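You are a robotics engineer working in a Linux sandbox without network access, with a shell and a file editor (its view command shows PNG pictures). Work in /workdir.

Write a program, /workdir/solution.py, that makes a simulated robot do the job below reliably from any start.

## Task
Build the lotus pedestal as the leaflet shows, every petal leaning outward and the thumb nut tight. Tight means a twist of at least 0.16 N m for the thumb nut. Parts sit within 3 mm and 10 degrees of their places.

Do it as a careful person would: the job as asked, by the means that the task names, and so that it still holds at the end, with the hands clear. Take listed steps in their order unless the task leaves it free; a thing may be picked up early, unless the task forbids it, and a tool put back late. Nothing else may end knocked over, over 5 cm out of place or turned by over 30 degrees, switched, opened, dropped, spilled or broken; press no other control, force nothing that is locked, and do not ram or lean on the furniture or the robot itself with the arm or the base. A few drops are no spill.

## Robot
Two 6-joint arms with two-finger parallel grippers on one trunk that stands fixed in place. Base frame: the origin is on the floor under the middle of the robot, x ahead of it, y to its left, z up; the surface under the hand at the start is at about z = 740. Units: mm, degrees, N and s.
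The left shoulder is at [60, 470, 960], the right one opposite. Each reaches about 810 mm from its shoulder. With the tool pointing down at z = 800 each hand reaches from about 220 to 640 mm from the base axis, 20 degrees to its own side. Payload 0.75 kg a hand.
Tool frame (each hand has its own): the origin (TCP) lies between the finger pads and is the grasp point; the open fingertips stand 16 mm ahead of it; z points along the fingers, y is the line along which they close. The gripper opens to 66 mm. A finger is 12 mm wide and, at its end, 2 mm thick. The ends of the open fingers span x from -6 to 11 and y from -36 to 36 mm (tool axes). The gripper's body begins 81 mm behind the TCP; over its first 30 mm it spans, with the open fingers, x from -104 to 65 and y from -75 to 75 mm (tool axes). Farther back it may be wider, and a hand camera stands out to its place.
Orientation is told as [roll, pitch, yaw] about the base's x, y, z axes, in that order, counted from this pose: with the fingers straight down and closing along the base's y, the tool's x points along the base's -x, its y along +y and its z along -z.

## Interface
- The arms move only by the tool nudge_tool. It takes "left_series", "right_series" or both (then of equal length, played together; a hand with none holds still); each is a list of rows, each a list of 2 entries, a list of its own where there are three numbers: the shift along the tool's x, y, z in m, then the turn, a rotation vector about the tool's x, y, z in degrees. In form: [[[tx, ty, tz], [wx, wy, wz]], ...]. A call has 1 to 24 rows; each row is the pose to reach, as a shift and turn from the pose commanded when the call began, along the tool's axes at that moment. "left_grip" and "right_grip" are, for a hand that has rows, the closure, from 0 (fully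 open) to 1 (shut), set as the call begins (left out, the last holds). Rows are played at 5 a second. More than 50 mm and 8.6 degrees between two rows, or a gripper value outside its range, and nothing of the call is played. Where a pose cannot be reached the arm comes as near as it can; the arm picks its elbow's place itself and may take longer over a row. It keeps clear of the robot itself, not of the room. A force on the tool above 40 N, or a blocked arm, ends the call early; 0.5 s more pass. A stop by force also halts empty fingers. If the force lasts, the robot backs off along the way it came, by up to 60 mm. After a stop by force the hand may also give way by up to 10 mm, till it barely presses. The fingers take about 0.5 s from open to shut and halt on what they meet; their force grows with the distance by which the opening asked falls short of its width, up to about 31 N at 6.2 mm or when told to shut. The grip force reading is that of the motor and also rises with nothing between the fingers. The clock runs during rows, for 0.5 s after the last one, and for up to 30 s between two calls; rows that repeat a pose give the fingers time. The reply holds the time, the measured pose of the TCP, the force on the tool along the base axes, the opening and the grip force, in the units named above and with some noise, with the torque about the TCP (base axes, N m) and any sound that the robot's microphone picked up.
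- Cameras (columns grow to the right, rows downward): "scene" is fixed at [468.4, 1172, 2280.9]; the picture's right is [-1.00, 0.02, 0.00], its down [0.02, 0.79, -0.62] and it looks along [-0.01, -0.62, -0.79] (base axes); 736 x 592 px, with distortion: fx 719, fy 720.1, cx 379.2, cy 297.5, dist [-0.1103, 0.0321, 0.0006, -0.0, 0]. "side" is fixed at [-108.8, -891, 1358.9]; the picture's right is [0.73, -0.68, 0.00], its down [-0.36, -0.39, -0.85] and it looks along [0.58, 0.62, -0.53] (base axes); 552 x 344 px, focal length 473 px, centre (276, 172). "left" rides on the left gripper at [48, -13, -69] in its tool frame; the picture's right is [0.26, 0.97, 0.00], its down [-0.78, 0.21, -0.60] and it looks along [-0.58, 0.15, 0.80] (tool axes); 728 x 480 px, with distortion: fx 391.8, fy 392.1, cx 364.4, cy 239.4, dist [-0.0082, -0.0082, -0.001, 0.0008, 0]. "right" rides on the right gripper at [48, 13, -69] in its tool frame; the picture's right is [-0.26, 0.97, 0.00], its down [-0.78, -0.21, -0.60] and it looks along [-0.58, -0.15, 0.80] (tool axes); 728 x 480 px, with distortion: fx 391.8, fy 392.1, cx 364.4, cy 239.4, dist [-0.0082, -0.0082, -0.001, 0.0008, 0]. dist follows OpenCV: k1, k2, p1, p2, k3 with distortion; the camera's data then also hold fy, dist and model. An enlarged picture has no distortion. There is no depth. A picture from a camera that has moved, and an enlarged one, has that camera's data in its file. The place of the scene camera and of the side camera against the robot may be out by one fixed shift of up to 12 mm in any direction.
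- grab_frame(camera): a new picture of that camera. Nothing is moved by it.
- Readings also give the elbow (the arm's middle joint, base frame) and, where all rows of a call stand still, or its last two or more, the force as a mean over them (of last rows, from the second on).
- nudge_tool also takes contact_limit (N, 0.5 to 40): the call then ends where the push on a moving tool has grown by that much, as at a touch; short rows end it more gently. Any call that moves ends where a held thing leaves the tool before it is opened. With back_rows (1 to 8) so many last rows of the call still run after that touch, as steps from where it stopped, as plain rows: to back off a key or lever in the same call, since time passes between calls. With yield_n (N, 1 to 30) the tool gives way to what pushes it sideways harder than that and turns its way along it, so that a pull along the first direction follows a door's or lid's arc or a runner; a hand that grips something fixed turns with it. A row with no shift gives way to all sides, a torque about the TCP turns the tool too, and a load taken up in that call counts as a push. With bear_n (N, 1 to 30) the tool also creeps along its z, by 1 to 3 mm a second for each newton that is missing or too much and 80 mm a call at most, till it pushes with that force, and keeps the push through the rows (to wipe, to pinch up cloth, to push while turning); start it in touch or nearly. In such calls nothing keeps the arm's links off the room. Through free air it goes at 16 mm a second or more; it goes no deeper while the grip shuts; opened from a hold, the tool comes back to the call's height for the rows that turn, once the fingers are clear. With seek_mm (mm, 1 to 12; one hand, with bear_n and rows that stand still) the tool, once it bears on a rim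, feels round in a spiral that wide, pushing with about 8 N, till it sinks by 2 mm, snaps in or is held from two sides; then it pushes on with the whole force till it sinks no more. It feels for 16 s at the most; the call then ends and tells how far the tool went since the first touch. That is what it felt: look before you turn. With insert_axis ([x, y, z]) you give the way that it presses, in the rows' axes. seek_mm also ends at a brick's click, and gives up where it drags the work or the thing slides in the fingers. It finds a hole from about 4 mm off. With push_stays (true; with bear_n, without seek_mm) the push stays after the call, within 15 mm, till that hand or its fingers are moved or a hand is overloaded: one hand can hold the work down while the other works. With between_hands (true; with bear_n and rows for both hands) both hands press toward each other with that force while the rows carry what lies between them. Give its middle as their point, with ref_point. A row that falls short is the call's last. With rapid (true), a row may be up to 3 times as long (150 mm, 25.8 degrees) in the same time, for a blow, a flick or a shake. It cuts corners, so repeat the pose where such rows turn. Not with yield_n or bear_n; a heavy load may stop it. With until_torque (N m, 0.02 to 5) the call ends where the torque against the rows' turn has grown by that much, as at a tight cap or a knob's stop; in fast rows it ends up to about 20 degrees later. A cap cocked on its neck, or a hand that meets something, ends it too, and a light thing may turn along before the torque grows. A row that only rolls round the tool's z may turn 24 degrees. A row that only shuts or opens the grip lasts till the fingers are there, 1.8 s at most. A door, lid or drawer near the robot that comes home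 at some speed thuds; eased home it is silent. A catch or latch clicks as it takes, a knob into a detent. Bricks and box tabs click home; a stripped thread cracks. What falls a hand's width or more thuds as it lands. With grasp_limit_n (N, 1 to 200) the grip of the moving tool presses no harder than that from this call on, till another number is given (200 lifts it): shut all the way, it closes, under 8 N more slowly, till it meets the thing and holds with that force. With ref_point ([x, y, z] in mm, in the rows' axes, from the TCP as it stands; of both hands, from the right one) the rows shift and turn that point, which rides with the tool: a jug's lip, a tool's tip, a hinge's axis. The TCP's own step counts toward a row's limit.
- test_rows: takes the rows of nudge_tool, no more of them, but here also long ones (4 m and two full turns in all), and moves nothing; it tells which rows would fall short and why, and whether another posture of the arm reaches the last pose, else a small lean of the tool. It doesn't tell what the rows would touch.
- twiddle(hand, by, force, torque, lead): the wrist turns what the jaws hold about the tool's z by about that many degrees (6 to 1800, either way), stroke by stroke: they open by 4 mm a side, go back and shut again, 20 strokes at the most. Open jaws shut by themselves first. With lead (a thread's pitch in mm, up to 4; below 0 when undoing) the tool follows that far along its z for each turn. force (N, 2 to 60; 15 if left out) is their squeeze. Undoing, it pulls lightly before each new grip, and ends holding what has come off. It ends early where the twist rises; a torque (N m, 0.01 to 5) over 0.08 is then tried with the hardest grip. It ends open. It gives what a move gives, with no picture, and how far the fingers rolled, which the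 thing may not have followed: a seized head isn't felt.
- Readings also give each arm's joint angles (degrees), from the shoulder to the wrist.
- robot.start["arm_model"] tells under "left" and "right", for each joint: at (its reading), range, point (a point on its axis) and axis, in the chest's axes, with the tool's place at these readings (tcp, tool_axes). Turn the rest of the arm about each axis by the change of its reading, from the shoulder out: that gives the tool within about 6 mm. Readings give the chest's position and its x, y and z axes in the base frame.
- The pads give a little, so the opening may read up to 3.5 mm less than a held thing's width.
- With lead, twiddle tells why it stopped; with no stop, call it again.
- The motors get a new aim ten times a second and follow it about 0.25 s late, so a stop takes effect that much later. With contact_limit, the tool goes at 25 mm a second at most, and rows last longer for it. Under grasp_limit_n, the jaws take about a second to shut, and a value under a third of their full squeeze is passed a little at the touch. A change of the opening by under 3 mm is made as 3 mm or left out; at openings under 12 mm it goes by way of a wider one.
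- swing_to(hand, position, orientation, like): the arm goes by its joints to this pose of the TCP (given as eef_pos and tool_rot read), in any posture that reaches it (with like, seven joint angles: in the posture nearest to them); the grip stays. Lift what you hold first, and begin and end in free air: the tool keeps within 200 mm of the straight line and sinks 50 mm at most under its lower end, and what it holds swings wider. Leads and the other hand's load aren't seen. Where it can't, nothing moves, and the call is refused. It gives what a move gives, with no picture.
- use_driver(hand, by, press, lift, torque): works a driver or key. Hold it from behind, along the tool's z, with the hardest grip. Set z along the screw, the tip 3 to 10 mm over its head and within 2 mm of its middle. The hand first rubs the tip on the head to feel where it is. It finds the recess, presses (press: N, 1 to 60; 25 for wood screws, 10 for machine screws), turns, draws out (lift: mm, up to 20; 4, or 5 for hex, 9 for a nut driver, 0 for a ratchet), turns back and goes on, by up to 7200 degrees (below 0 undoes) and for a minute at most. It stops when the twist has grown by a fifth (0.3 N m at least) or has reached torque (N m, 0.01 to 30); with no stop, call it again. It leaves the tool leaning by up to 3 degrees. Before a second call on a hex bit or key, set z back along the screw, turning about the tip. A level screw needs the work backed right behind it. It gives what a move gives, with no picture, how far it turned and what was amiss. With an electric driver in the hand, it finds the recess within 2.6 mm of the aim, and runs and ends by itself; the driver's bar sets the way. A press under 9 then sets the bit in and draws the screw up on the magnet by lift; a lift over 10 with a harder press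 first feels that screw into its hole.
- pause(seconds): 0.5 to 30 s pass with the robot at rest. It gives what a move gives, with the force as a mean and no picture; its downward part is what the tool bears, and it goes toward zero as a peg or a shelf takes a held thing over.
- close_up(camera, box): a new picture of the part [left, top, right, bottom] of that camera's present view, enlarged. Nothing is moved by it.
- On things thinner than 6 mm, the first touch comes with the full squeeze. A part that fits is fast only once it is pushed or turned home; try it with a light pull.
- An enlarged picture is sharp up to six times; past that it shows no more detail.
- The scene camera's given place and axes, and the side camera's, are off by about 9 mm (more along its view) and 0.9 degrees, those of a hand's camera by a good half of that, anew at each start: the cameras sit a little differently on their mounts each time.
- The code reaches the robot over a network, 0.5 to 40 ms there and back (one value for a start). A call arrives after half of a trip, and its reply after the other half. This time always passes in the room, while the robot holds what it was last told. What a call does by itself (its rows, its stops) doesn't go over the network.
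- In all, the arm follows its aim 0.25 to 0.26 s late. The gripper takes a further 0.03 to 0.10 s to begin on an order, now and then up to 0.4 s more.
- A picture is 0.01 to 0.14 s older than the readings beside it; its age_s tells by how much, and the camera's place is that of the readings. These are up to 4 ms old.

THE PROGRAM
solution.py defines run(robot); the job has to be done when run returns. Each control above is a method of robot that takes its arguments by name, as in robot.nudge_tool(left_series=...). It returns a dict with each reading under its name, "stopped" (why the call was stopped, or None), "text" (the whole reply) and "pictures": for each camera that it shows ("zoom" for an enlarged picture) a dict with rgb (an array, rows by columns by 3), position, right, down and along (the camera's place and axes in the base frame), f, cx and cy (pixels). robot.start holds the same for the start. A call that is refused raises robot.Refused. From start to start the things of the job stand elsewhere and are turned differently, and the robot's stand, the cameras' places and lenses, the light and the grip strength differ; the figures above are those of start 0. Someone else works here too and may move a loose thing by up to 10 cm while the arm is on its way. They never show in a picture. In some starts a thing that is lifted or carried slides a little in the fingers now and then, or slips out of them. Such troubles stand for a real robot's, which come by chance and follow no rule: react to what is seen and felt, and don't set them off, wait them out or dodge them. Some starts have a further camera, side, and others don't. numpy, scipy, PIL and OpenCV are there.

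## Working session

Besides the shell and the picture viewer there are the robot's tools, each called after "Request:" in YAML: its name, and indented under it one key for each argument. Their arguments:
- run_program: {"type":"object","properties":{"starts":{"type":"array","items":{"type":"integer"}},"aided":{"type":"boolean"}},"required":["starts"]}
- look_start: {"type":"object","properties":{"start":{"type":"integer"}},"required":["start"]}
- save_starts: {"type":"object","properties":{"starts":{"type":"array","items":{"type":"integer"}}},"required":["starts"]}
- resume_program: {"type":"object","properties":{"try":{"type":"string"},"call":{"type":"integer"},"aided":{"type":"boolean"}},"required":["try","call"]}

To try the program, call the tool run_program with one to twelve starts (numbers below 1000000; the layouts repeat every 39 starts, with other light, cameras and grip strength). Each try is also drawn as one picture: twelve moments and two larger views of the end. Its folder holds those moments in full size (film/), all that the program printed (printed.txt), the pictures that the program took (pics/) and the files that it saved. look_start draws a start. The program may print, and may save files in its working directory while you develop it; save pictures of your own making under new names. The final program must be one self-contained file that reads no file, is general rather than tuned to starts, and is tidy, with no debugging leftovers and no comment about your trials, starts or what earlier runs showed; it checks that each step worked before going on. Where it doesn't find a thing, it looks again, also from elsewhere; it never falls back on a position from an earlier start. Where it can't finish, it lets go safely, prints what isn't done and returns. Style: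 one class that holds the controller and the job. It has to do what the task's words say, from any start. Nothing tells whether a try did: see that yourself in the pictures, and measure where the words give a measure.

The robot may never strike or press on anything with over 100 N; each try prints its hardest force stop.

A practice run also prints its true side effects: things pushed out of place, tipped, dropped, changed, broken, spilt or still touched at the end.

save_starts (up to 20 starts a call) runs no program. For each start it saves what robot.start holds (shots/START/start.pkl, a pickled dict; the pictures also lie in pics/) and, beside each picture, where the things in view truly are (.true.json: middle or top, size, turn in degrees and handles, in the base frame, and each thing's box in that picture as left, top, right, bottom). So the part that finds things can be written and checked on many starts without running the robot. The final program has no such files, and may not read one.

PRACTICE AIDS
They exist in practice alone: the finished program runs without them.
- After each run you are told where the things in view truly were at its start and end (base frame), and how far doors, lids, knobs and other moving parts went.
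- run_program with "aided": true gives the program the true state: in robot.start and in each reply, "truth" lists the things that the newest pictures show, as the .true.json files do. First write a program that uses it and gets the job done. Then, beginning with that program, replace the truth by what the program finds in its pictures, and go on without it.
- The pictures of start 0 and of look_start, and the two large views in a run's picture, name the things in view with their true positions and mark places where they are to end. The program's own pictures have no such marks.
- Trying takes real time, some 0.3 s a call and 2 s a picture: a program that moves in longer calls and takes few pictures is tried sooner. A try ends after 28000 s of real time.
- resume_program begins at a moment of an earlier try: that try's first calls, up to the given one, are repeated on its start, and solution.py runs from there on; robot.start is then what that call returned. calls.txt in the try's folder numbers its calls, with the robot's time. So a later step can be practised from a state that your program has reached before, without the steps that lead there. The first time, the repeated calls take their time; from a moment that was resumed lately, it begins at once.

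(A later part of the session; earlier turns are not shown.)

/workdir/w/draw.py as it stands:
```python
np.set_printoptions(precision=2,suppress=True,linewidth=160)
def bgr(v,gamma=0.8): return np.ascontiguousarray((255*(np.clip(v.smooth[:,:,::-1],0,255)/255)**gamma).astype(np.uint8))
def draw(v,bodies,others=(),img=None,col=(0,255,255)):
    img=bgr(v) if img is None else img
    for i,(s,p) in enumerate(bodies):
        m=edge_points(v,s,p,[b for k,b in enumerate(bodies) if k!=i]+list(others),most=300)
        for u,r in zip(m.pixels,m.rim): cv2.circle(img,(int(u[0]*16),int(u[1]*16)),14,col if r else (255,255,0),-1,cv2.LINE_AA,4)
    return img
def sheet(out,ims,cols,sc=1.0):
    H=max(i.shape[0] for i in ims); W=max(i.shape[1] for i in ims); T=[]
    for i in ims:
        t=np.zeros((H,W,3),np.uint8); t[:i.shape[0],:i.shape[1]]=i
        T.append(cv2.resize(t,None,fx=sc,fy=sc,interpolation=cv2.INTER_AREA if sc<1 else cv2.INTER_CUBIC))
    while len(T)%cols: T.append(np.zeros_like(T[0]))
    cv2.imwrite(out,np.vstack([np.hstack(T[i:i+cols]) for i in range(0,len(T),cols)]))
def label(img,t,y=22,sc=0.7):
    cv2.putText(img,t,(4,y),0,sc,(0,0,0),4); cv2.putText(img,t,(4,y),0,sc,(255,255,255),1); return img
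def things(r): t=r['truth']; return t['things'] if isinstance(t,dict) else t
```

View /tmp/m.png

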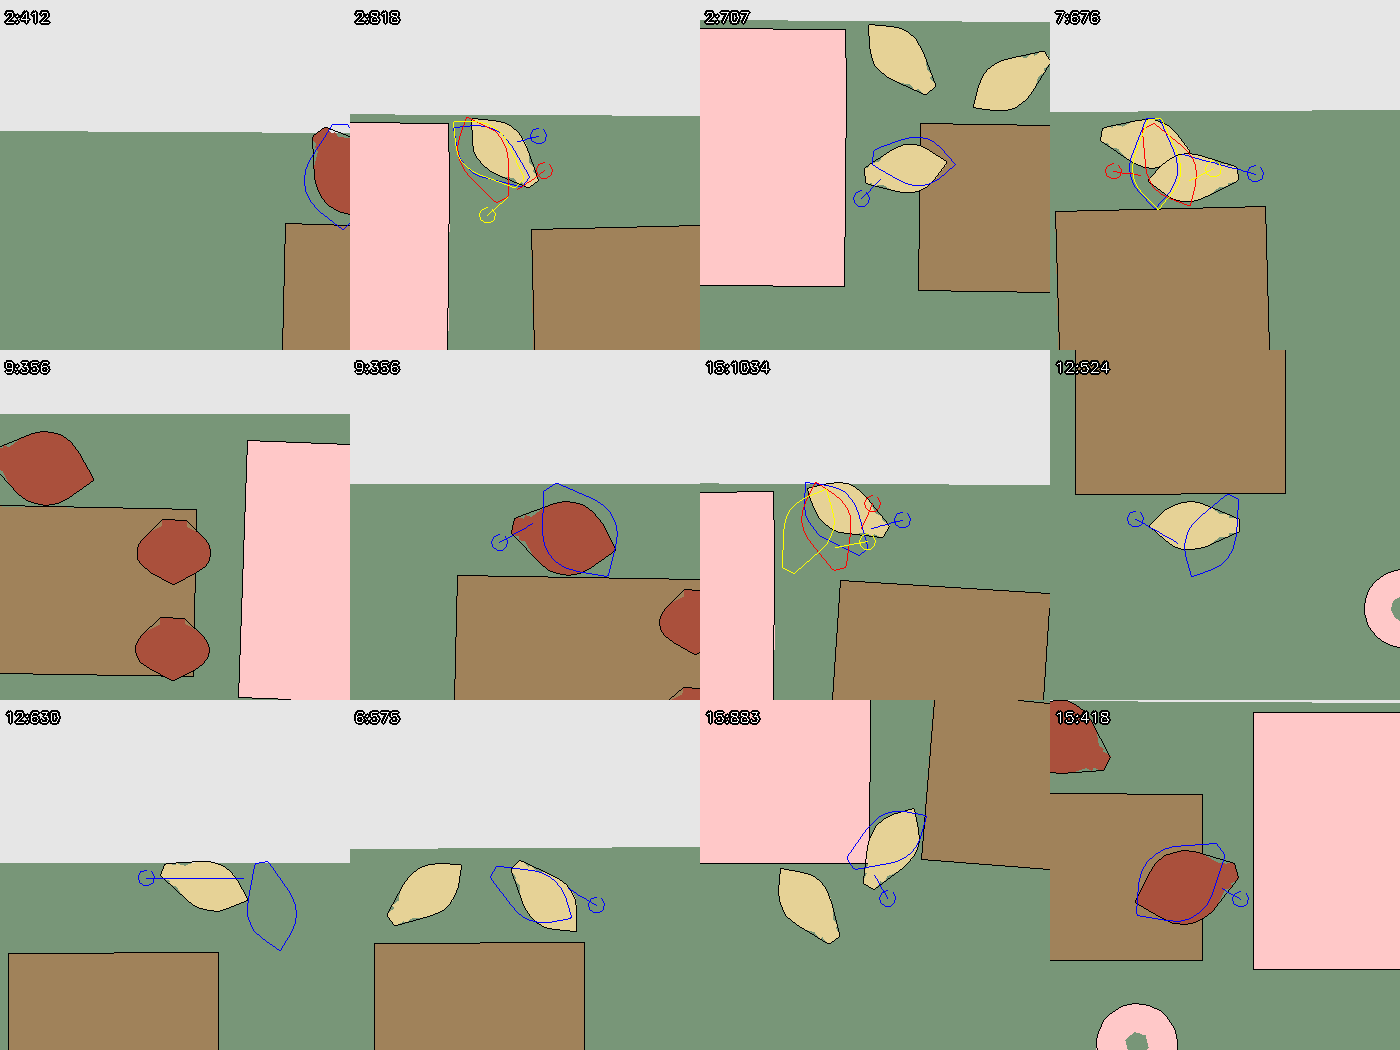

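```bash
cd /workdir; wc -l src/*.py; cat src/m_job.py; cat w/tail.py; cat w/build.sh; cat w/x6.py
```

```text
   129 src/a_geom.py
   139 src/b_mesh.py
   217 src/c_parts.py
   320 src/d_vision.py
    70 src/d_zpush.py
    64 src/e_arm.py
   353 src/f_control.py
    86 src/g_calib.py
   155 src/h_find.py
   216 src/i_handle.py
   229 src/j_stack.py
   212 src/k_petal.py
   120 src/l_nut.py
   101 src/m_job.py
  2411 total
    # ------------------------------------------------------------ the job

    def fetch(self, kind):
        """Picks up the handiest loose part of a kind, or draws it to where it can be picked up."""
        if len(self.all_of(kind)) == len(self.built(kind)):
            self.search_for(kind)

        def nearest_arm(thing):
            return self.arms[1 if middle_of(thing)[1] > -40 * kind.side else -1]

        def trouble(thing):
            middle = middle_of(thing)
            return (150 * thing.failures + norm((middle - shoulder_of(nearest_arm(thing).side))[:2]) - 4 * middle[2]
                    - 0.5 * abs(middle[1]) + 3 * max(carry(inverse(self.table), middle)[0] + 100, 0))

        thing = min((thing for thing in self.all_of(kind) if thing.seat is None), key=trouble)
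        arm = nearest_arm(thing)
        if is_one_of(kind, PETALS):
            standing = angle_between(thing.pose[:3, 2], Z) < 15 and thing.pose[2, 3] > TABLE + 14
            self.face_slot_to(arm if standing else self.other(arm), kind)
        try:
            thing = self.inspect(arm, thing)
            grasp = (self.plan_petal_grasp if is_one_of(kind, PETALS) else self.plan_hub_grasp)(arm, thing)
            awkward = grasp is None or grasp.cost > 4 + 1.5 * thing.failures and is_one_of(kind, PETALS)
            if not (awkward and self.drag(arm, thing)):
                self.take(arm, thing, need(grasp, f"the {kind.name} can be neither gripped nor drawn out"))
        finally:
            thing.failures += 1

    def advance(self, kind):
        """Does the next thing that brings a part of this kind toward its seat."""
        arm = next((arm for arm in self.arms.values() if arm.load), None)
        if arm is None:
            self.fetch(kind)
        elif kind is NUT:
            self.set_on_stud(arm)
        elif not is_one_of(kind, PETALS):
            self.put_on_post(arm)
        elif arm.load.by_faces:
            self.insert(arm)
        else:
            self.hand_over(arm)

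    def persist(self, step, progress, goal=1):
        """Repeats a step until the progress reaches the goal, starting anew wherever it goes wrong."""
        trouble, tries = "it took too many tries", 0
        while progress() < goal:
            before, tries = progress(), tries + 1
            need(tries <= PATIENCE, trouble)
            try:
                step()
            except (RuntimeError, self.robot.Refused) as error:
                trouble = str(error)
            tries *= progress() <= before

    def fit_all(self, kind):
        """Builds in all parts of a kind; before the petals and the seed pod, the base goes to a handy place."""
        if kind is LARGE_PETAL or kind is POD:
            self.attempt(self.arrange_base)
        self.persist(lambda: self.advance(kind), lambda: len(self.built(kind)), kind.count)

    def attempt(self, step, *arguments):
        """Does a step that the job can go on without."""
        try:
            step(*arguments)
        except (RuntimeError, self.robot.Refused):
            pass

    def look_around(self):
        self.calibrate()
        views = self.survey(self.arms[-1]) + self.survey(self.arms[1])
        self.map_room(views)
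        self.discover(views)

    def finish_nut(self):
        self.fit_all(NUT)
        self.turn_nut()

    def clear_hands(self):
        """Lays down what the hands still hold, and takes them away from the work."""
        for arm in self.arms.values():
            if arm.load:
                self.attempt(self.lay_down, arm)
            elif self.base:
                self.attempt(self.withdraw, arm)
        for arm in [*self.arms.values()] * 2:
            self.attempt(self.park, arm)

    def build(self):
        """Does the whole job, and tells what is left undone."""
        try:
            self.look_around()
            for kind in STEPS[:-1]:
                self.fit_all(kind)
            self.persist(self.finish_nut, lambda: self.twist, TIGHT)
        except (RuntimeError, self.robot.Refused) as error:
            print(f"Gave up: {error}.")
        self.clear_hands()
        undone = [f"{kind.count - len(self.built(kind))} x {kind.name} not fitted" for kind in STEPS
                  if len(self.built(kind)) < kind.count] + ["thumb nut not tight"] * (self.twist < TIGHT)
        print("Not done: " + ", ".join(undone) if undone else f"The pedestal is built; the nut took {self.twist:.2f} N m.")


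# ======================= development harness
import pickle, time, sys, os, traceback
exec(open('/workdir/w/draw.py').read())
class Spy:
    def __init__(s,robot): s.r=robot; s.start=robot.start; s.Refused=robot.Refused; s.log=[]; s.n=0; s.last=robot.start; s.truth=robot.start.get('truth'); s.t0=time.time()
    def __getattr__(s,name):
        def call(**kw):
            if name not in('grab_frame','close_up'): flush_snaps()
            s.n+=1; r=getattr(s.r,name)(**kw); e={k:v for k,v in r.items() if k not in('pictures','truth')}; e['call']=name; e['n']=s.n
            e['kw']={k:(v if 'series' not in k else len(v)) for k,v in kw.items()}; s.log.append(e)
            if 'time_s' in r: s.last=r
            if 'truth' in r: s.truth=r['truth']
            if r.get('stopped'): note('STOPPED',name,r['stopped'])
            for line in r.get('text','').split('\n'):
                if 'out of reach' in line: note('SHORT',line[-110:])
            for line in r.get('text','').split('\n'):
                if 'sound' in line or 'heard' in line: note('SOUND',line)
            return r
        return call
LOG=open('log.txt','w'); SPY=None; VIEWS=[]; PENDING=[]; B=None; STACKN=[]; KINDS={k.name:k for k in [BASE,LEAFLET,*RACKS,*LOOSE]}
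def short(x):
    if isinstance(x,(float,np.floating)): return f'{x:.2f}'
    if isinstance(x,np.ndarray): return short(np.r_[x[:3,3],turn_of(x)]) if x.shape==(4,4) else '['+' '.join(f'{v:.1f}' for v in x.ravel()[:8])+']'
    if isinstance(x,Record):
        if hasattr(x,'smooth'): return f'view{getattr(x,"n","")}'
        if hasattr(x,'name'): return x.name
        if hasattr(x,'kind') and hasattr(x,'pose'): return f'{getattr(x.kind,"name","")}@{short(x.pose[:3,3])}'
        return '{'+' '.join(f'{k}={short(v)}' for k,v in vars(x).items() if k in('style','cost','room','drop','width','opening'))+'}'
    if isinstance(x,(list,tuple)): return '('+','.join(short(v) for v in x[:6])+')'
    return str(x)
def note(*a):
    print(f"[{SPY.n} {SPY.last['time_s']:.0f}s]"+' '*len(STACKN),*[short(x) for x in a],file=LOG,flush=True)
def world(b):
    return dict(things=[(t.kind.name,t.pose,t.seat) for t in b.things],loads={s:(a.load.kind.name,a.load.hold,a.load.width,a.load.by_faces) for s,a in b.arms.items() if a.load},table=b.table,table_size=b.table_size,
                arms={s:{k:v for k,v in vars(a).items() if k not in('lens','load')} for s,a in b.arms.items()})
def flush_snaps():
    while PENDING:
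        v,V=PENDING.pop(0); V['world']=world(B); V['true_pose']=v.pose
        if v.smooth is None or B.table is None: continue
        bodies=B.shapes()+[(a.load.kind.shape,B.tool(a)@a.load.hold) for a in B.arms.values() if a.load]
        cv2.imwrite(f'd{v.n:04d}.jpg',label(draw(v,bodies),f'{v.n} {V["tag"]}'),[1,80])
_look=LotusBuilder.look
def look(self,arm,*a,**k):
    v=_look(self,arm,*a,**k); v.n=SPY.n
    V=dict(n=SPY.n,side=arm.side,read=arm.read,pose=v.pose,reported=v.reported,f=v.f,middle=v.middle,tools={s:self.tool(x) for s,x in self.arms.items()},widths={s:x.width for s,x in self.arms.items()},truth=SPY.truth,tag=STACKN[-1] if STACKN else None,before=world(self))
    VIEWS.append(V); PENDING.append((v,V))
    return v
LotusBuilder.look=look
_play=LotusBuilder.play
def play(self,aims,*a,**k):
    r=_play(self,aims,*a,**k); SPY.log[-1]['aim']={s:a.aim.copy() for s,a in self.arms.items()}; SPY.log[-1]['read']={s:a.read.copy() for s,a in self.arms.items()}; SPY.log[-1]['tag']=STACKN[-1] if STACKN else None
    return r
LotusBuilder.play=play
def traced(name,enter):
    f=getattr(LotusBuilder,name)
    def g(self,*a,**k):
        if enter: note('>',name,*a[:3]); STACKN.append(name)
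        t0=time.process_time(); h=[x.load.hold for x in a[:1] if name=='measure_load' and x.load]
        try: r=f(self,*a,**k)
        except Exception as e:
            if not getattr(e,'told',0): note('!!',name,repr(e)); e.told=1; flush_snaps()
            raise
        finally:
            if enter: STACKN.pop()
        dt=time.process_time()-t0
        if not enter: note(name,*[x for x in a[:1] if isinstance(x,Record)],'->',r,*([step_between(h[0],a[0].load.hold)] if h and a[0].load else []),*([f'cpu {dt:.0f}'] if dt>3 else []))
        return r
    setattr(LotusBuilder,name,g)
for n in 'calibrate tour_base survey search_for inspect take lay_down drag put_on_post confirm_seated arrange_base shift_base hand_over insert confirm_petal set_on_stud turn_nut straddle tighten fetch locate_base'.split():
    if hasattr(LotusBuilder,n): traced(n,True)
for n in 'plan_hub_grasp plan_petal_grasp measure_load true_view lower peck settle grip meeting add identify_afresh sight_nut'.split(): traced(n,False)
_advance=LotusBuilder.advance; CHECK={}
def advance(self,kind):
    CHECK[SPY.n]=world(self); dump(self)
    return _advance(self,kind)
LotusBuilder.advance=advance
def dump(b):
    pickle.dump(SPY.log,open('log.pkl','wb')); pickle.dump(dict(views=VIEWS,checks=CHECK,cal={s:(a.offsets,a.mount) for s,a in b.arms.items()}),open('views.pkl','wb'))
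def restore(b,W):
    b.things=[Record(kind=KINDS[n],pose=p,seat=s,failures=0) for n,p,s in W['things']]; b.base=b.all_of(BASE)[0]; b.table,b.table_size=W['table'],W['table_size']
    b.fixtures=[(WALL_SOLID,b.table),(PLATFORM_SOLID,np.eye(4))]
    for s,a in b.arms.items():
        vars(a).update({k:v for k,v in W['arms'][s].items() if k not in('read','width')}); l=W['loads'].get(s); a.load=l and Record(kind=KINDS[l[0]],hold=l[1],width=l[2],by_faces=l[3])
def run(robot):
    global SPY,B
    SPY=Spy(robot)
    if 'arm_model' not in robot.start or robot.start.get('time_s',1)>0:
        SPY.start=SPY.last=dict(robot.pause(seconds=0.5)); SPY.start['pictures']={c:pickle.load(open('/workdir/shots/0/start.pkl','rb'))['pictures'][c] for c in('left','right')}
    B=b=LotusBuilder(SPY)
    try: experiment(b)
    except RuntimeError as e: print('gave up:',e)
    except Exception: print(traceback.format_exc()[-500:]); note(traceback.format_exc())
    flush_snaps(); dump(b)
    print('built',len(b.built())-1,'calls',SPY.n,'sim',SPY.last['time_s'],'real',round(time.time()-SPY.t0),'cpu',round(time.process_time()))
#!/bin/bash
# build.sh experiment.py
cd /workdir; cat src/[a-z]_*.py w/tail.py $1 > solution.py; python3 -m py_compile solution.py
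PATIENCE=9
_roll=LotusBuilder.roll
def roll(self,arm,place,angle,*a,**k):
    ok=_roll(self,arm,place,angle,*a,**k)
    note('roll',angle,ok,'q6',arm.read[5],'M',arm.moment,'w',arm.width,'err',self.tool(arm)[:3,3]-place,'yaw',bearing(self.base.pose[:2,0]))
    return ok
LotusBuilder.roll=roll
_fit_all=LotusBuilder.fit_all
def fit_all(self,kind):
    try: _fit_all(self,kind)
    except RuntimeError as e:
        if not is_one_of(kind,PETALS): raise
        print('skip',kind.name,len(self.built(kind)),e); note('SKIP',kind.name)
        for arm in self.arms.values():
            if arm.load: self.lay_down(arm)
LotusBuilder.fit_all=fit_all
def experiment(b):
    b.build(); CHECK[SPY.n]=world(b)
```

```bash
cd /workdir; cat src/i_handle.py; cat src/d_zpush.py
```

```text
    # ------------------------------------------------------------ picking up and laying down

    def inspect(self, arm, thing):
        """Looks at a loose thing and its neighbours from near by; the thing as it is now."""
        middle, views = middle_of(thing), []
        toward = self.azimuth_of(arm, middle)
        wishes = [((75 - rise) / 30 + abs(aside) / 100 + distance / 150, toward + aside, rise, distance)
                  for rise in (75, 62, 50, 40) for aside in (0, 40, -40, 90, -90, 180) for distance in (190, 240, 300)]
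        points = carry(thing.pose, thing.kind.solid.dots[::6])
        views.append(need(self.look_at(arm, points, wishes, [thing]), f"can't get a look at the {thing.kind.name}"))
        self.review(views, middle, 70)
        if thing.failures or not (is_one_of(thing, self.things) and lies_level(thing)):
            first = unit(views[0].pose[:3, 3] - middle)
            wishes = [(abs(angle_between(first, heading(toward + aside, rise)) - 40) / 10 + distance / 150,
                       toward + aside, rise, distance) for rise in (85, 70, 55, 40) for aside in range(-180, 180, 30)
                      for distance in (190, 250)]
            views += filter(None, [self.look_at(arm, points, wishes, [thing])])
            thing = self.identify_afresh(thing, views)
        near = [other for other in self.all_of(thing.kind) if other.seat is None and norm(middle_of(other) - middle) < 40]
        return min(need(near, f"the {thing.kind.name} isn't where it was"), key=lambda t: norm(middle_of(t) - middle))

    def identify_afresh(self, thing, views):
        """Weighs what is known of a thing against a new search for it in the views."""
        near = [other for other in self.all_of(thing.kind)
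                if other.seat is None and norm(middle_of(other) - middle_of(thing)) < 30]
        if near:
            thing = min(near, key=lambda other: norm(middle_of(other) - middle_of(thing)))
            self.forget(thing)
        found = [identify(order, project(order[0], middle_of(thing)), [thing.kind], self.shapes(), self.possible)
                 for order in (views, views[::-1])[:len(views)]]
        kept = fit_across(views, thing.kind, thing.pose, [4, 4, 4, 7, 7, 7], self.shapes())
        best = max(filter(None, [kept, *found]), key=lambda match: match.support + 0.02 * lies_level(match))
        if best.support > 0.55 and self.missing([thing.kind]):
            thing.pose = best.pose
            self.things.append(thing)
        self.discover(views)
        return thing

    def clear_grasps(self, arm, thing, grasps, most=400):
        """Those grasps of a thing for which there is reach and room, about the cheapest first."""
        others, body = self.obstacles(arm, [thing]), [(thing.kind.solid, thing.pose)]
        others = [other for other in others if gap_between(other, body[0], 420) < 420 or other[0] is WALL_SOLID]
        for grasp in grasps:
            grasp.pose, grasp.opening = thing.pose @ inverse(grasp.hold), min(grasp.width + 2 * grasp.spare, 66)
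        for grasp in self.ranked(arm, grasps)[:most]:
            poses = [grasp.pose @ shift(-Z * back) for back in (0, 12, 26)]
            grasp.room = self.room_for(arm, poses, grasp.opening, others)
            if grasp.room > 0.5 and self.room_for(arm, [grasp.pose @ shift(-Z * STAND_OFF)], 66, others + body) > 3:
                grasp.cost += (1 - grasp.room / 10) ** 2 * 1.5
                yield grasp

    def take(self, arm, thing, grasp):
        """Looks once more from close by, grips the thing and lifts it clear."""
        kind, name = thing.kind, thing.kind.name
        need(self.bring(arm, grasp.pose @ shift(-Z * STAND_OFF), width=66), f"no way to the {name}")
        view = self.look(arm, corners_of(kind, thing.pose), 12)
        found = fit_across([view], kind, thing.pose, slack_of(thing), self.shapes([thing]))
        if found.share > 0.25:
            need(found.support > 0.5, f"the {name} isn't where it was")
            thing.pose = found.pose
        pose = thing.pose @ inverse(grasp.hold)
        need(self.glide(arm, pose @ shift(-Z * 13), width=grasp.opening), f"can't reach the {name}")
        self.settle(arm, pose @ shift(-Z * 13), tolerance=1.3, tries=2)
        self.glide(arm, pose, 9, free=False)
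        self.settle(arm, pose, tolerance=1.2, tries=1)
        if not -5.5 < self.grip(arm, 0) - grasp.width < 3 or arm.width < 0.4 * grasp.width:
            self.let_go(arm, grasp.opening)
            need(False, f"the grip on the {name} failed")
        self.forget(thing)
        arm.load = Record(kind=kind, hold=grasp.hold, width=arm.width, by_faces=grasp.by_faces)
        self.draw_back(arm, [Z * 16, Z * 50], [Z * 16, Z * 25 - pose[:3, 2] * 40], [-pose[:3, 2] * 50])
        need(arm.load, f"the {name} slipped")
        if not grasp.by_faces:
            self.measure_load(arm, [self.look(arm, corners_of(kind, self.tool(arm) @ arm.load.hold))], [3, 3, 3, 6, 6, 6])

    def draw_back(self, arm, *ways, width=None):
        """Moves the tool away by the first of the ways, each a list of shifts, that is in reach."""
        here = self.tool(arm)
        for way in ways:
            poses = [here] + [shift(step) @ here for step in way]
            lines = [self.line(arm, a, b) for a, b in zip(poses, poses[1:])]
            if all(lines):
                return self.follow({arm.side: sum(lines, [])}, 18, False, width=width)
        return False

    def let_go(self, arm, opening, way=None):
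        """Opens the jaws and draws the hand back, along the fingers unless told otherwise."""
        arm.load = None
        self.grip(arm, min(opening, 66))
        way = -self.tool(arm)[:3, 2] if way is None else way
        self.draw_back(arm, [way * 55], [way * 25, way * 35 + 30 * Z], [way * 25])

    def measure_load(self, arm, views, slack):
        """Learns from the views how the part sits in the jaws; tells how well they bear it out."""
        load = need(arm.load, "a part slipped from the jaws")
        expected, shapes = self.tool(arm) @ load.hold, self.shapes()
        found = fit_across(views, load.kind, expected, slack, shapes)
        if found.support < 0.55:
            pivot = self.tool(arm) @ shift(TIP)
            slips = [turn(axis * angle) for axis in (X, Y) for angle in (-28, -13, 13, 28)] + [shift(Z * 7), shift(Z * 14)]
            guesses = [(load.kind, pivot @ slip @ inverse(pivot) @ expected, [5, 5, 5, 9, 9, 9]) for slip in slips]
            slipped = best_match(views, guesses, 8, shapes, lambda match: match.length > 0.6 * found.length, 10)
            found = slipped if slipped and slipped.support > max(found.support + 0.1, 0.6) else found
        if found.support > 0.5:
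            load.hold = inverse(self.tool(arm)) @ found.pose
        return found.support

    def free_places(self, arm, radius):
        """Places on the table that are easy to reach, as (cost, point); open ones cost less."""
        places = np.array([[x, y * arm.side, TABLE + 6] for x in range(300, 660, 20) for y in range(150, 640, 20)])
        room = np.min([distances(*body, places) for body in self.obstacles()], axis=0) - radius
        edge = self.edge_room(places) - radius
        span = np.linalg.norm((places - shoulder_of(arm.side))[:, :2], axis=1)
        costs = np.clip(1 - room / 50, 0, 9) ** 2 * 3 + np.clip(1 - edge / 90, 0, 9) ** 2 * 5 + ((span - 440) / 130) ** 2
        return [(costs[k], places[k]) for k in np.argsort(costs) if room[k] > 4 and edge[k] > 25]

    def lay_down(self, arm):
        """Puts what the hand holds on a free place, as near to its usual attitude as the hold allows."""
        load = arm.load
        kind, obstacles = load.kind, self.obstacles(arm)
        usual = usual_attitudes(kind)[0]
        tool = usual @ inverse(load.hold)
        steepness = angle_between(tool[:3, 2], -Z)
        axis = unit(cross(tool[:3, 2], -Z) + 1e-6 * X)
        for extra, lean in enumerate([0] + [steepness - most for most in (50, 35, 15) if most < steepness]):
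            attitude = rested(kind, turn(axis * lean) @ usual, TABLE + 1)
            attitude = shift(-carry(attitude, kind.solid.middle) * [1, 1, 0]) @ attitude
            options = [Record(cost=cost, part=upright(place * [1, 1, 0], yaw) @ attitude)
                       for cost, place in self.free_places(arm, kind.solid.radius)[:60:3] for yaw in range(0, 360, 20)]
            for option in options:
                option.pose = option.part @ inverse(load.hold)
            for option in self.ranked(arm, options)[:60]:
                for height in (0, 2, 5):
                    pose = shift(Z * height) @ option.pose
                    if (self.room_for(arm, [pose], min(load.width + 16, 66), obstacles) > 3
                            and self.travel(arm, shift(Z * 35) @ pose)):
                        need(arm.load, f"the {kind.name} slipped")
                        self.glide(arm, pose, 12, free=False)
                        self.let_go(arm, load.width + 16)
                        return self.add(Record(kind=kind, pose=option.part))
        need(False, f"there is no place to lay the {kind.name} down")

    def edge_room(self, points):
        """How far points on the table lie from its front and side edges."""
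        local = carry(inverse(self.table), points)
        return np.minimum(local[..., 0] + self.table_size[0], self.table_size[1] / 2 - np.abs(local[..., 1]))

    def strokes(self, arm, thing):
        """Straight strokes of the fingertips that would leave a thing easier to grip, the best first."""
        level = corners_of(thing.kind, thing.pose)[:, 2].min()
        level = TABLE + (level > TABLE + 13) * RACKS[0].height
        origin = np.r_[middle_of(thing)[:2], level + 8]
        lower = [other for other in self.all_of(*RACKS) if level > TABLE]
        loose = [other for other in self.all_of(*LOOSE) if other.seat is None]
        fixed, low = (room_map(self.obstacles(spare=lower + spare), origin) for spare in (loose, [thing]))
        high = room_map(self.obstacles(spare=self.all_of(*RACKS) + loose), origin + Z * 70)
        ways = np.exp(2j * np.pi * (np.arange(24) + 0.37 * thing.failures) / 24)[:, None]
        corners = (flat(corners_of(thing.kind, thing.pose)) - flat(origin)) / ways
        asides = np.linspace(corners.imag.min(1), corners.imag.max(1), 13).T[..., None]
        beside = np.abs(corners.imag[:, None] - asides) < PUSHER + 5
        starts = np.where(beside, corners.real[:, None], 0).min(2, keepdims=True) - PUSHER - 5 + 1j * asides
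        tips = (flat(origin) + (starts + PUSH_STEP * np.arange(46)) * ways[..., None]).reshape(-1, 46)
        worth = 0
        for friction, miss in ((0.3, 2j), (0.7, -2j)):
            middles, spins, jams = pushed(thing, fixed, tips + miss * np.repeat(ways, 13, 0), friction)
            near_edge = 90 - self.edge_room(np.dstack([middles.real, middles.imag, middles.real * 0]))
            worth += (ease_of_grip(thing, middles, spins, low, high, shoulder_of(arm.side))
                      - 4 * np.maximum(jams - 1, 0) - np.maximum(near_edge, 0) / 3) / 2
        worth -= np.arange(46) / 8 + 99 * (np.minimum.accumulate(fixed(tips), axis=1) < 5) + 99 * (low(tips[:, :1]) < 8)
        worth[np.abs(middles - middles[:, :1]) + 25 * np.abs(spins) < 14] = -99
        ends = worth.argmax(1)
        for k in np.argsort(-worth.max(1))[:(worth.max(1) > -50).sum()]:
            path = tips[k, :ends[k] + 1]
            yield Record(path=np.c_[path.real, path.imag, np.full(len(path), level + 1.5)],
                         change=np.r_[(middles[k, ends[k]] - flat(origin)).real, (middles[k, ends[k]] - flat(origin)).imag,
                                      0, 0, 0, np.degrees(spins[k, ends[k]])])

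    def plan_push(self, arm, thing):
        """The best stroke that the shut fingertips can make, with the tool's poses along it; or None."""
        obstacles = self.obstacles(arm)
        fixed = self.obstacles(arm, [other for other in self.all_of(*LOOSE) if other.seat is None])
        toward = self.azimuth_of(arm, middle_of(thing))
        styles = [Record(cost=(tilt / 40) ** 2 + abs(aside) / 60 + abs(roll) / 60,
                         hold=hub_hold((0, 0), toward + aside, tilt, flip + roll))
                  for tilt in (10, 22, 31, 38, 45) for aside in range(-60, 61, 20) for flip in (0, 180)
                  for roll in (0, 25, -25)]
        for style in styles:
            style.pose = shift(middle_of(thing)) @ inverse(style.hold)
        styles = self.ranked(arm, styles)
        tall = [body for body in fixed if body[0].radius > 150]
        for stroke in self.strokes(arm, thing):
            spots = np.linspace(stroke.path[0], stroke.path[-1], 2 + len(stroke.path) // 4)
            palms = np.array([carry(inverse(style.hold), PALM_SOLIDS[arm.side].dots[::4]) for style in styles])
            gaps = np.min([distances(*body, (palms + spot).reshape(-1, 3)).reshape(len(styles), -1).min(1)
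                           for body in tall for spot in spots[[0, -1]]], axis=0)
            for style in [style for style, gap in zip(styles, gaps) if gap > 7][:12]:
                stroke.poses = [shift(spot) @ inverse(style.hold) for spot in spots]
                descent = [stroke.poses[0] @ shift(-Z * back) for back in (0, 12, 40)]
                if self.room_for(arm, descent, 0, obstacles) > 1 and self.room_for(arm, stroke.poses, 0, fixed) > 1:
                    return stroke
        return None

    def push(self, arm, thing, stroke):
        """Pushes a thing over the table with the shut fingertips."""
        first, last = stroke.poses[0], stroke.poses[-1]
        need(self.bring(arm, first @ shift(-Z * 40), width=0), f"no way to the {thing.kind.name}")
        self.glide(arm, first @ shift(-Z * 13))
        self.settle(arm, first @ shift(-Z * 13), tolerance=1.5, tries=2)
        self.glide(arm, first, 9, free=False)
        self.follow({arm.side: [self.reach(arm, shift(-Z * 1.5) @ pose) for pose in stroke.poses
                                if self.reach(arm, shift(-Z * 1.5) @ pose) is not None]}, 8, False)
        back = unit(first[:3, 3] - last[:3, 3]) * 5
        self.draw_back(arm, [back, back - last[:3, 2] * 55], [back, back - last[:3, 2] * 30])
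        middle = shift(middle_of(thing))
        thing.pose = moved(middle, stroke.change) @ inverse(middle) @ thing.pose

# ---------------------------------------------------------------- pushing things about
# Places in the plane are complex numbers here, and angles are in radians.

PUSHER, PUSH_STEP = 6.0, 4.0


def flat(points):
    return np.asarray(points) @ [1, 1j, 0]


def room_map(obstacles, origin):
    """A function that tells the gap to the obstacles for tables of places about the origin, at its height."""
    ticks = np.arange(-110, 111) * 3.0
    cells = origin + np.dstack([*np.meshgrid(ticks, ticks), np.zeros((221, 221))]).reshape(-1, 3)
    gaps = np.min([distances(*body, cells) for body in obstacles], axis=0).reshape(221, 221).astype(np.float32)

    def room(places):
        index = np.ascontiguousarray((places - flat(origin)) / 3 + 110 + 110j, np.complex64)
        return cv2.remap(gaps, index[..., None].view(np.float32), None, cv2.INTER_LINEAR, None, cv2.BORDER_REPLICATE)
    return room


def give_way(middle, spin, point, normal, force, depth):
    """Where flat things end up when a force drives a point of theirs that deep along the normal."""
    lever = point - middle
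    twist = (lever.conj() * force).imag / 16 ** 2
    amount = np.maximum(depth, 0) / np.maximum(((force + 1j * lever * twist) * normal.conj()).real, 0.5)
    return middle + amount * force, spin + amount * twist


def pushed(thing, room, tips, friction):
    """How a thing slides and turns before fingertips that pass through each row of places, and how hard it jams."""
    start, inward = flat(middle_of(thing)), np.exp(2j * np.pi * np.arange(36) / 36)[None]
    corners = flat(corners_of(thing.kind, thing.pose)) - start
    outline = corners[(corners[:, None] * inward.conj()).real.argmin(0)][None]
    middle, spin = np.full((len(tips), 1), start), np.zeros((len(tips), 1))
    ways, stages = tips[:, 1:2] - tips[:, :1], []
    slack = min(room(start + outline).min(), 0)
    for tip in tips.T[:, :, None]:
        for _ in range(3):
            turning = np.exp(1j * spin)
            depths = PUSHER + ((tip - middle - outline * turning) * (inward * turning).conj()).real
            normal = inward[0, depths.argmin(1)][:, None] * turning
            force = normal * np.exp(1j * np.clip(np.angle(ways / normal), -friction, friction))
            middle, spin = give_way(middle, spin, tip + PUSHER * normal, normal, force, depths.min(1, keepdims=True))
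            rim = middle + outline * np.exp(1j * spin)
            point = np.take_along_axis(rim, room(rim).argmin(1)[:, None], 1)
            normal = np.exp(1j * np.angle(sum(room(point + way) * way for way in (1, -1, 1j, -1j))))
            jam = slack - room(point)
            middle, spin = give_way(middle, spin, point, normal, normal, jam)
        stages.append((middle[:, 0], spin[:, 0], jam[:, 0]))
    middles, spins, jams = np.array(stages).transpose(1, 2, 0)
    return middles, spins.real, np.maximum.accumulate(jams.real, axis=1)


def ease_of_grip(thing, middles, spins, low, high, shoulder):
    """Roughly the gap that a hand has to grip a thing so moved, from maps of room for fingertips and palm."""
    petal = is_one_of(thing.kind, PETALS)
    half = (max(thing.kind.outline[1]) if petal else thing.kind.grip[0] / 2) + 4
    ease = -np.inf
    for skew in (0, 0.45, -0.45) if petal else np.arange(6) * np.pi / 6:
        across = np.exp(1j * (np.angle(flat(thing.pose[:3, 1])) + spins + skew))
        for lean in across * np.array([0.6j, -0.6j, 0])[:, None, None]:
            gaps = [low(middles + lean * 15 + across * half * sign) for sign in (1, -1)]
            gaps += [(high(middles + lean * 85 + across * 75 * sign) - 22) / 2 for sign in (1, -1)]
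            gaps += [(high(middles + lean * 200) - 45) / 3, (585 - abs(middles + lean * 200 - flat(shoulder))) / 3]
            ease = np.maximum(ease, np.minimum(np.min(gaps, axis=0), 20) - 5 * (petal and skew != 0))
    return ease
```

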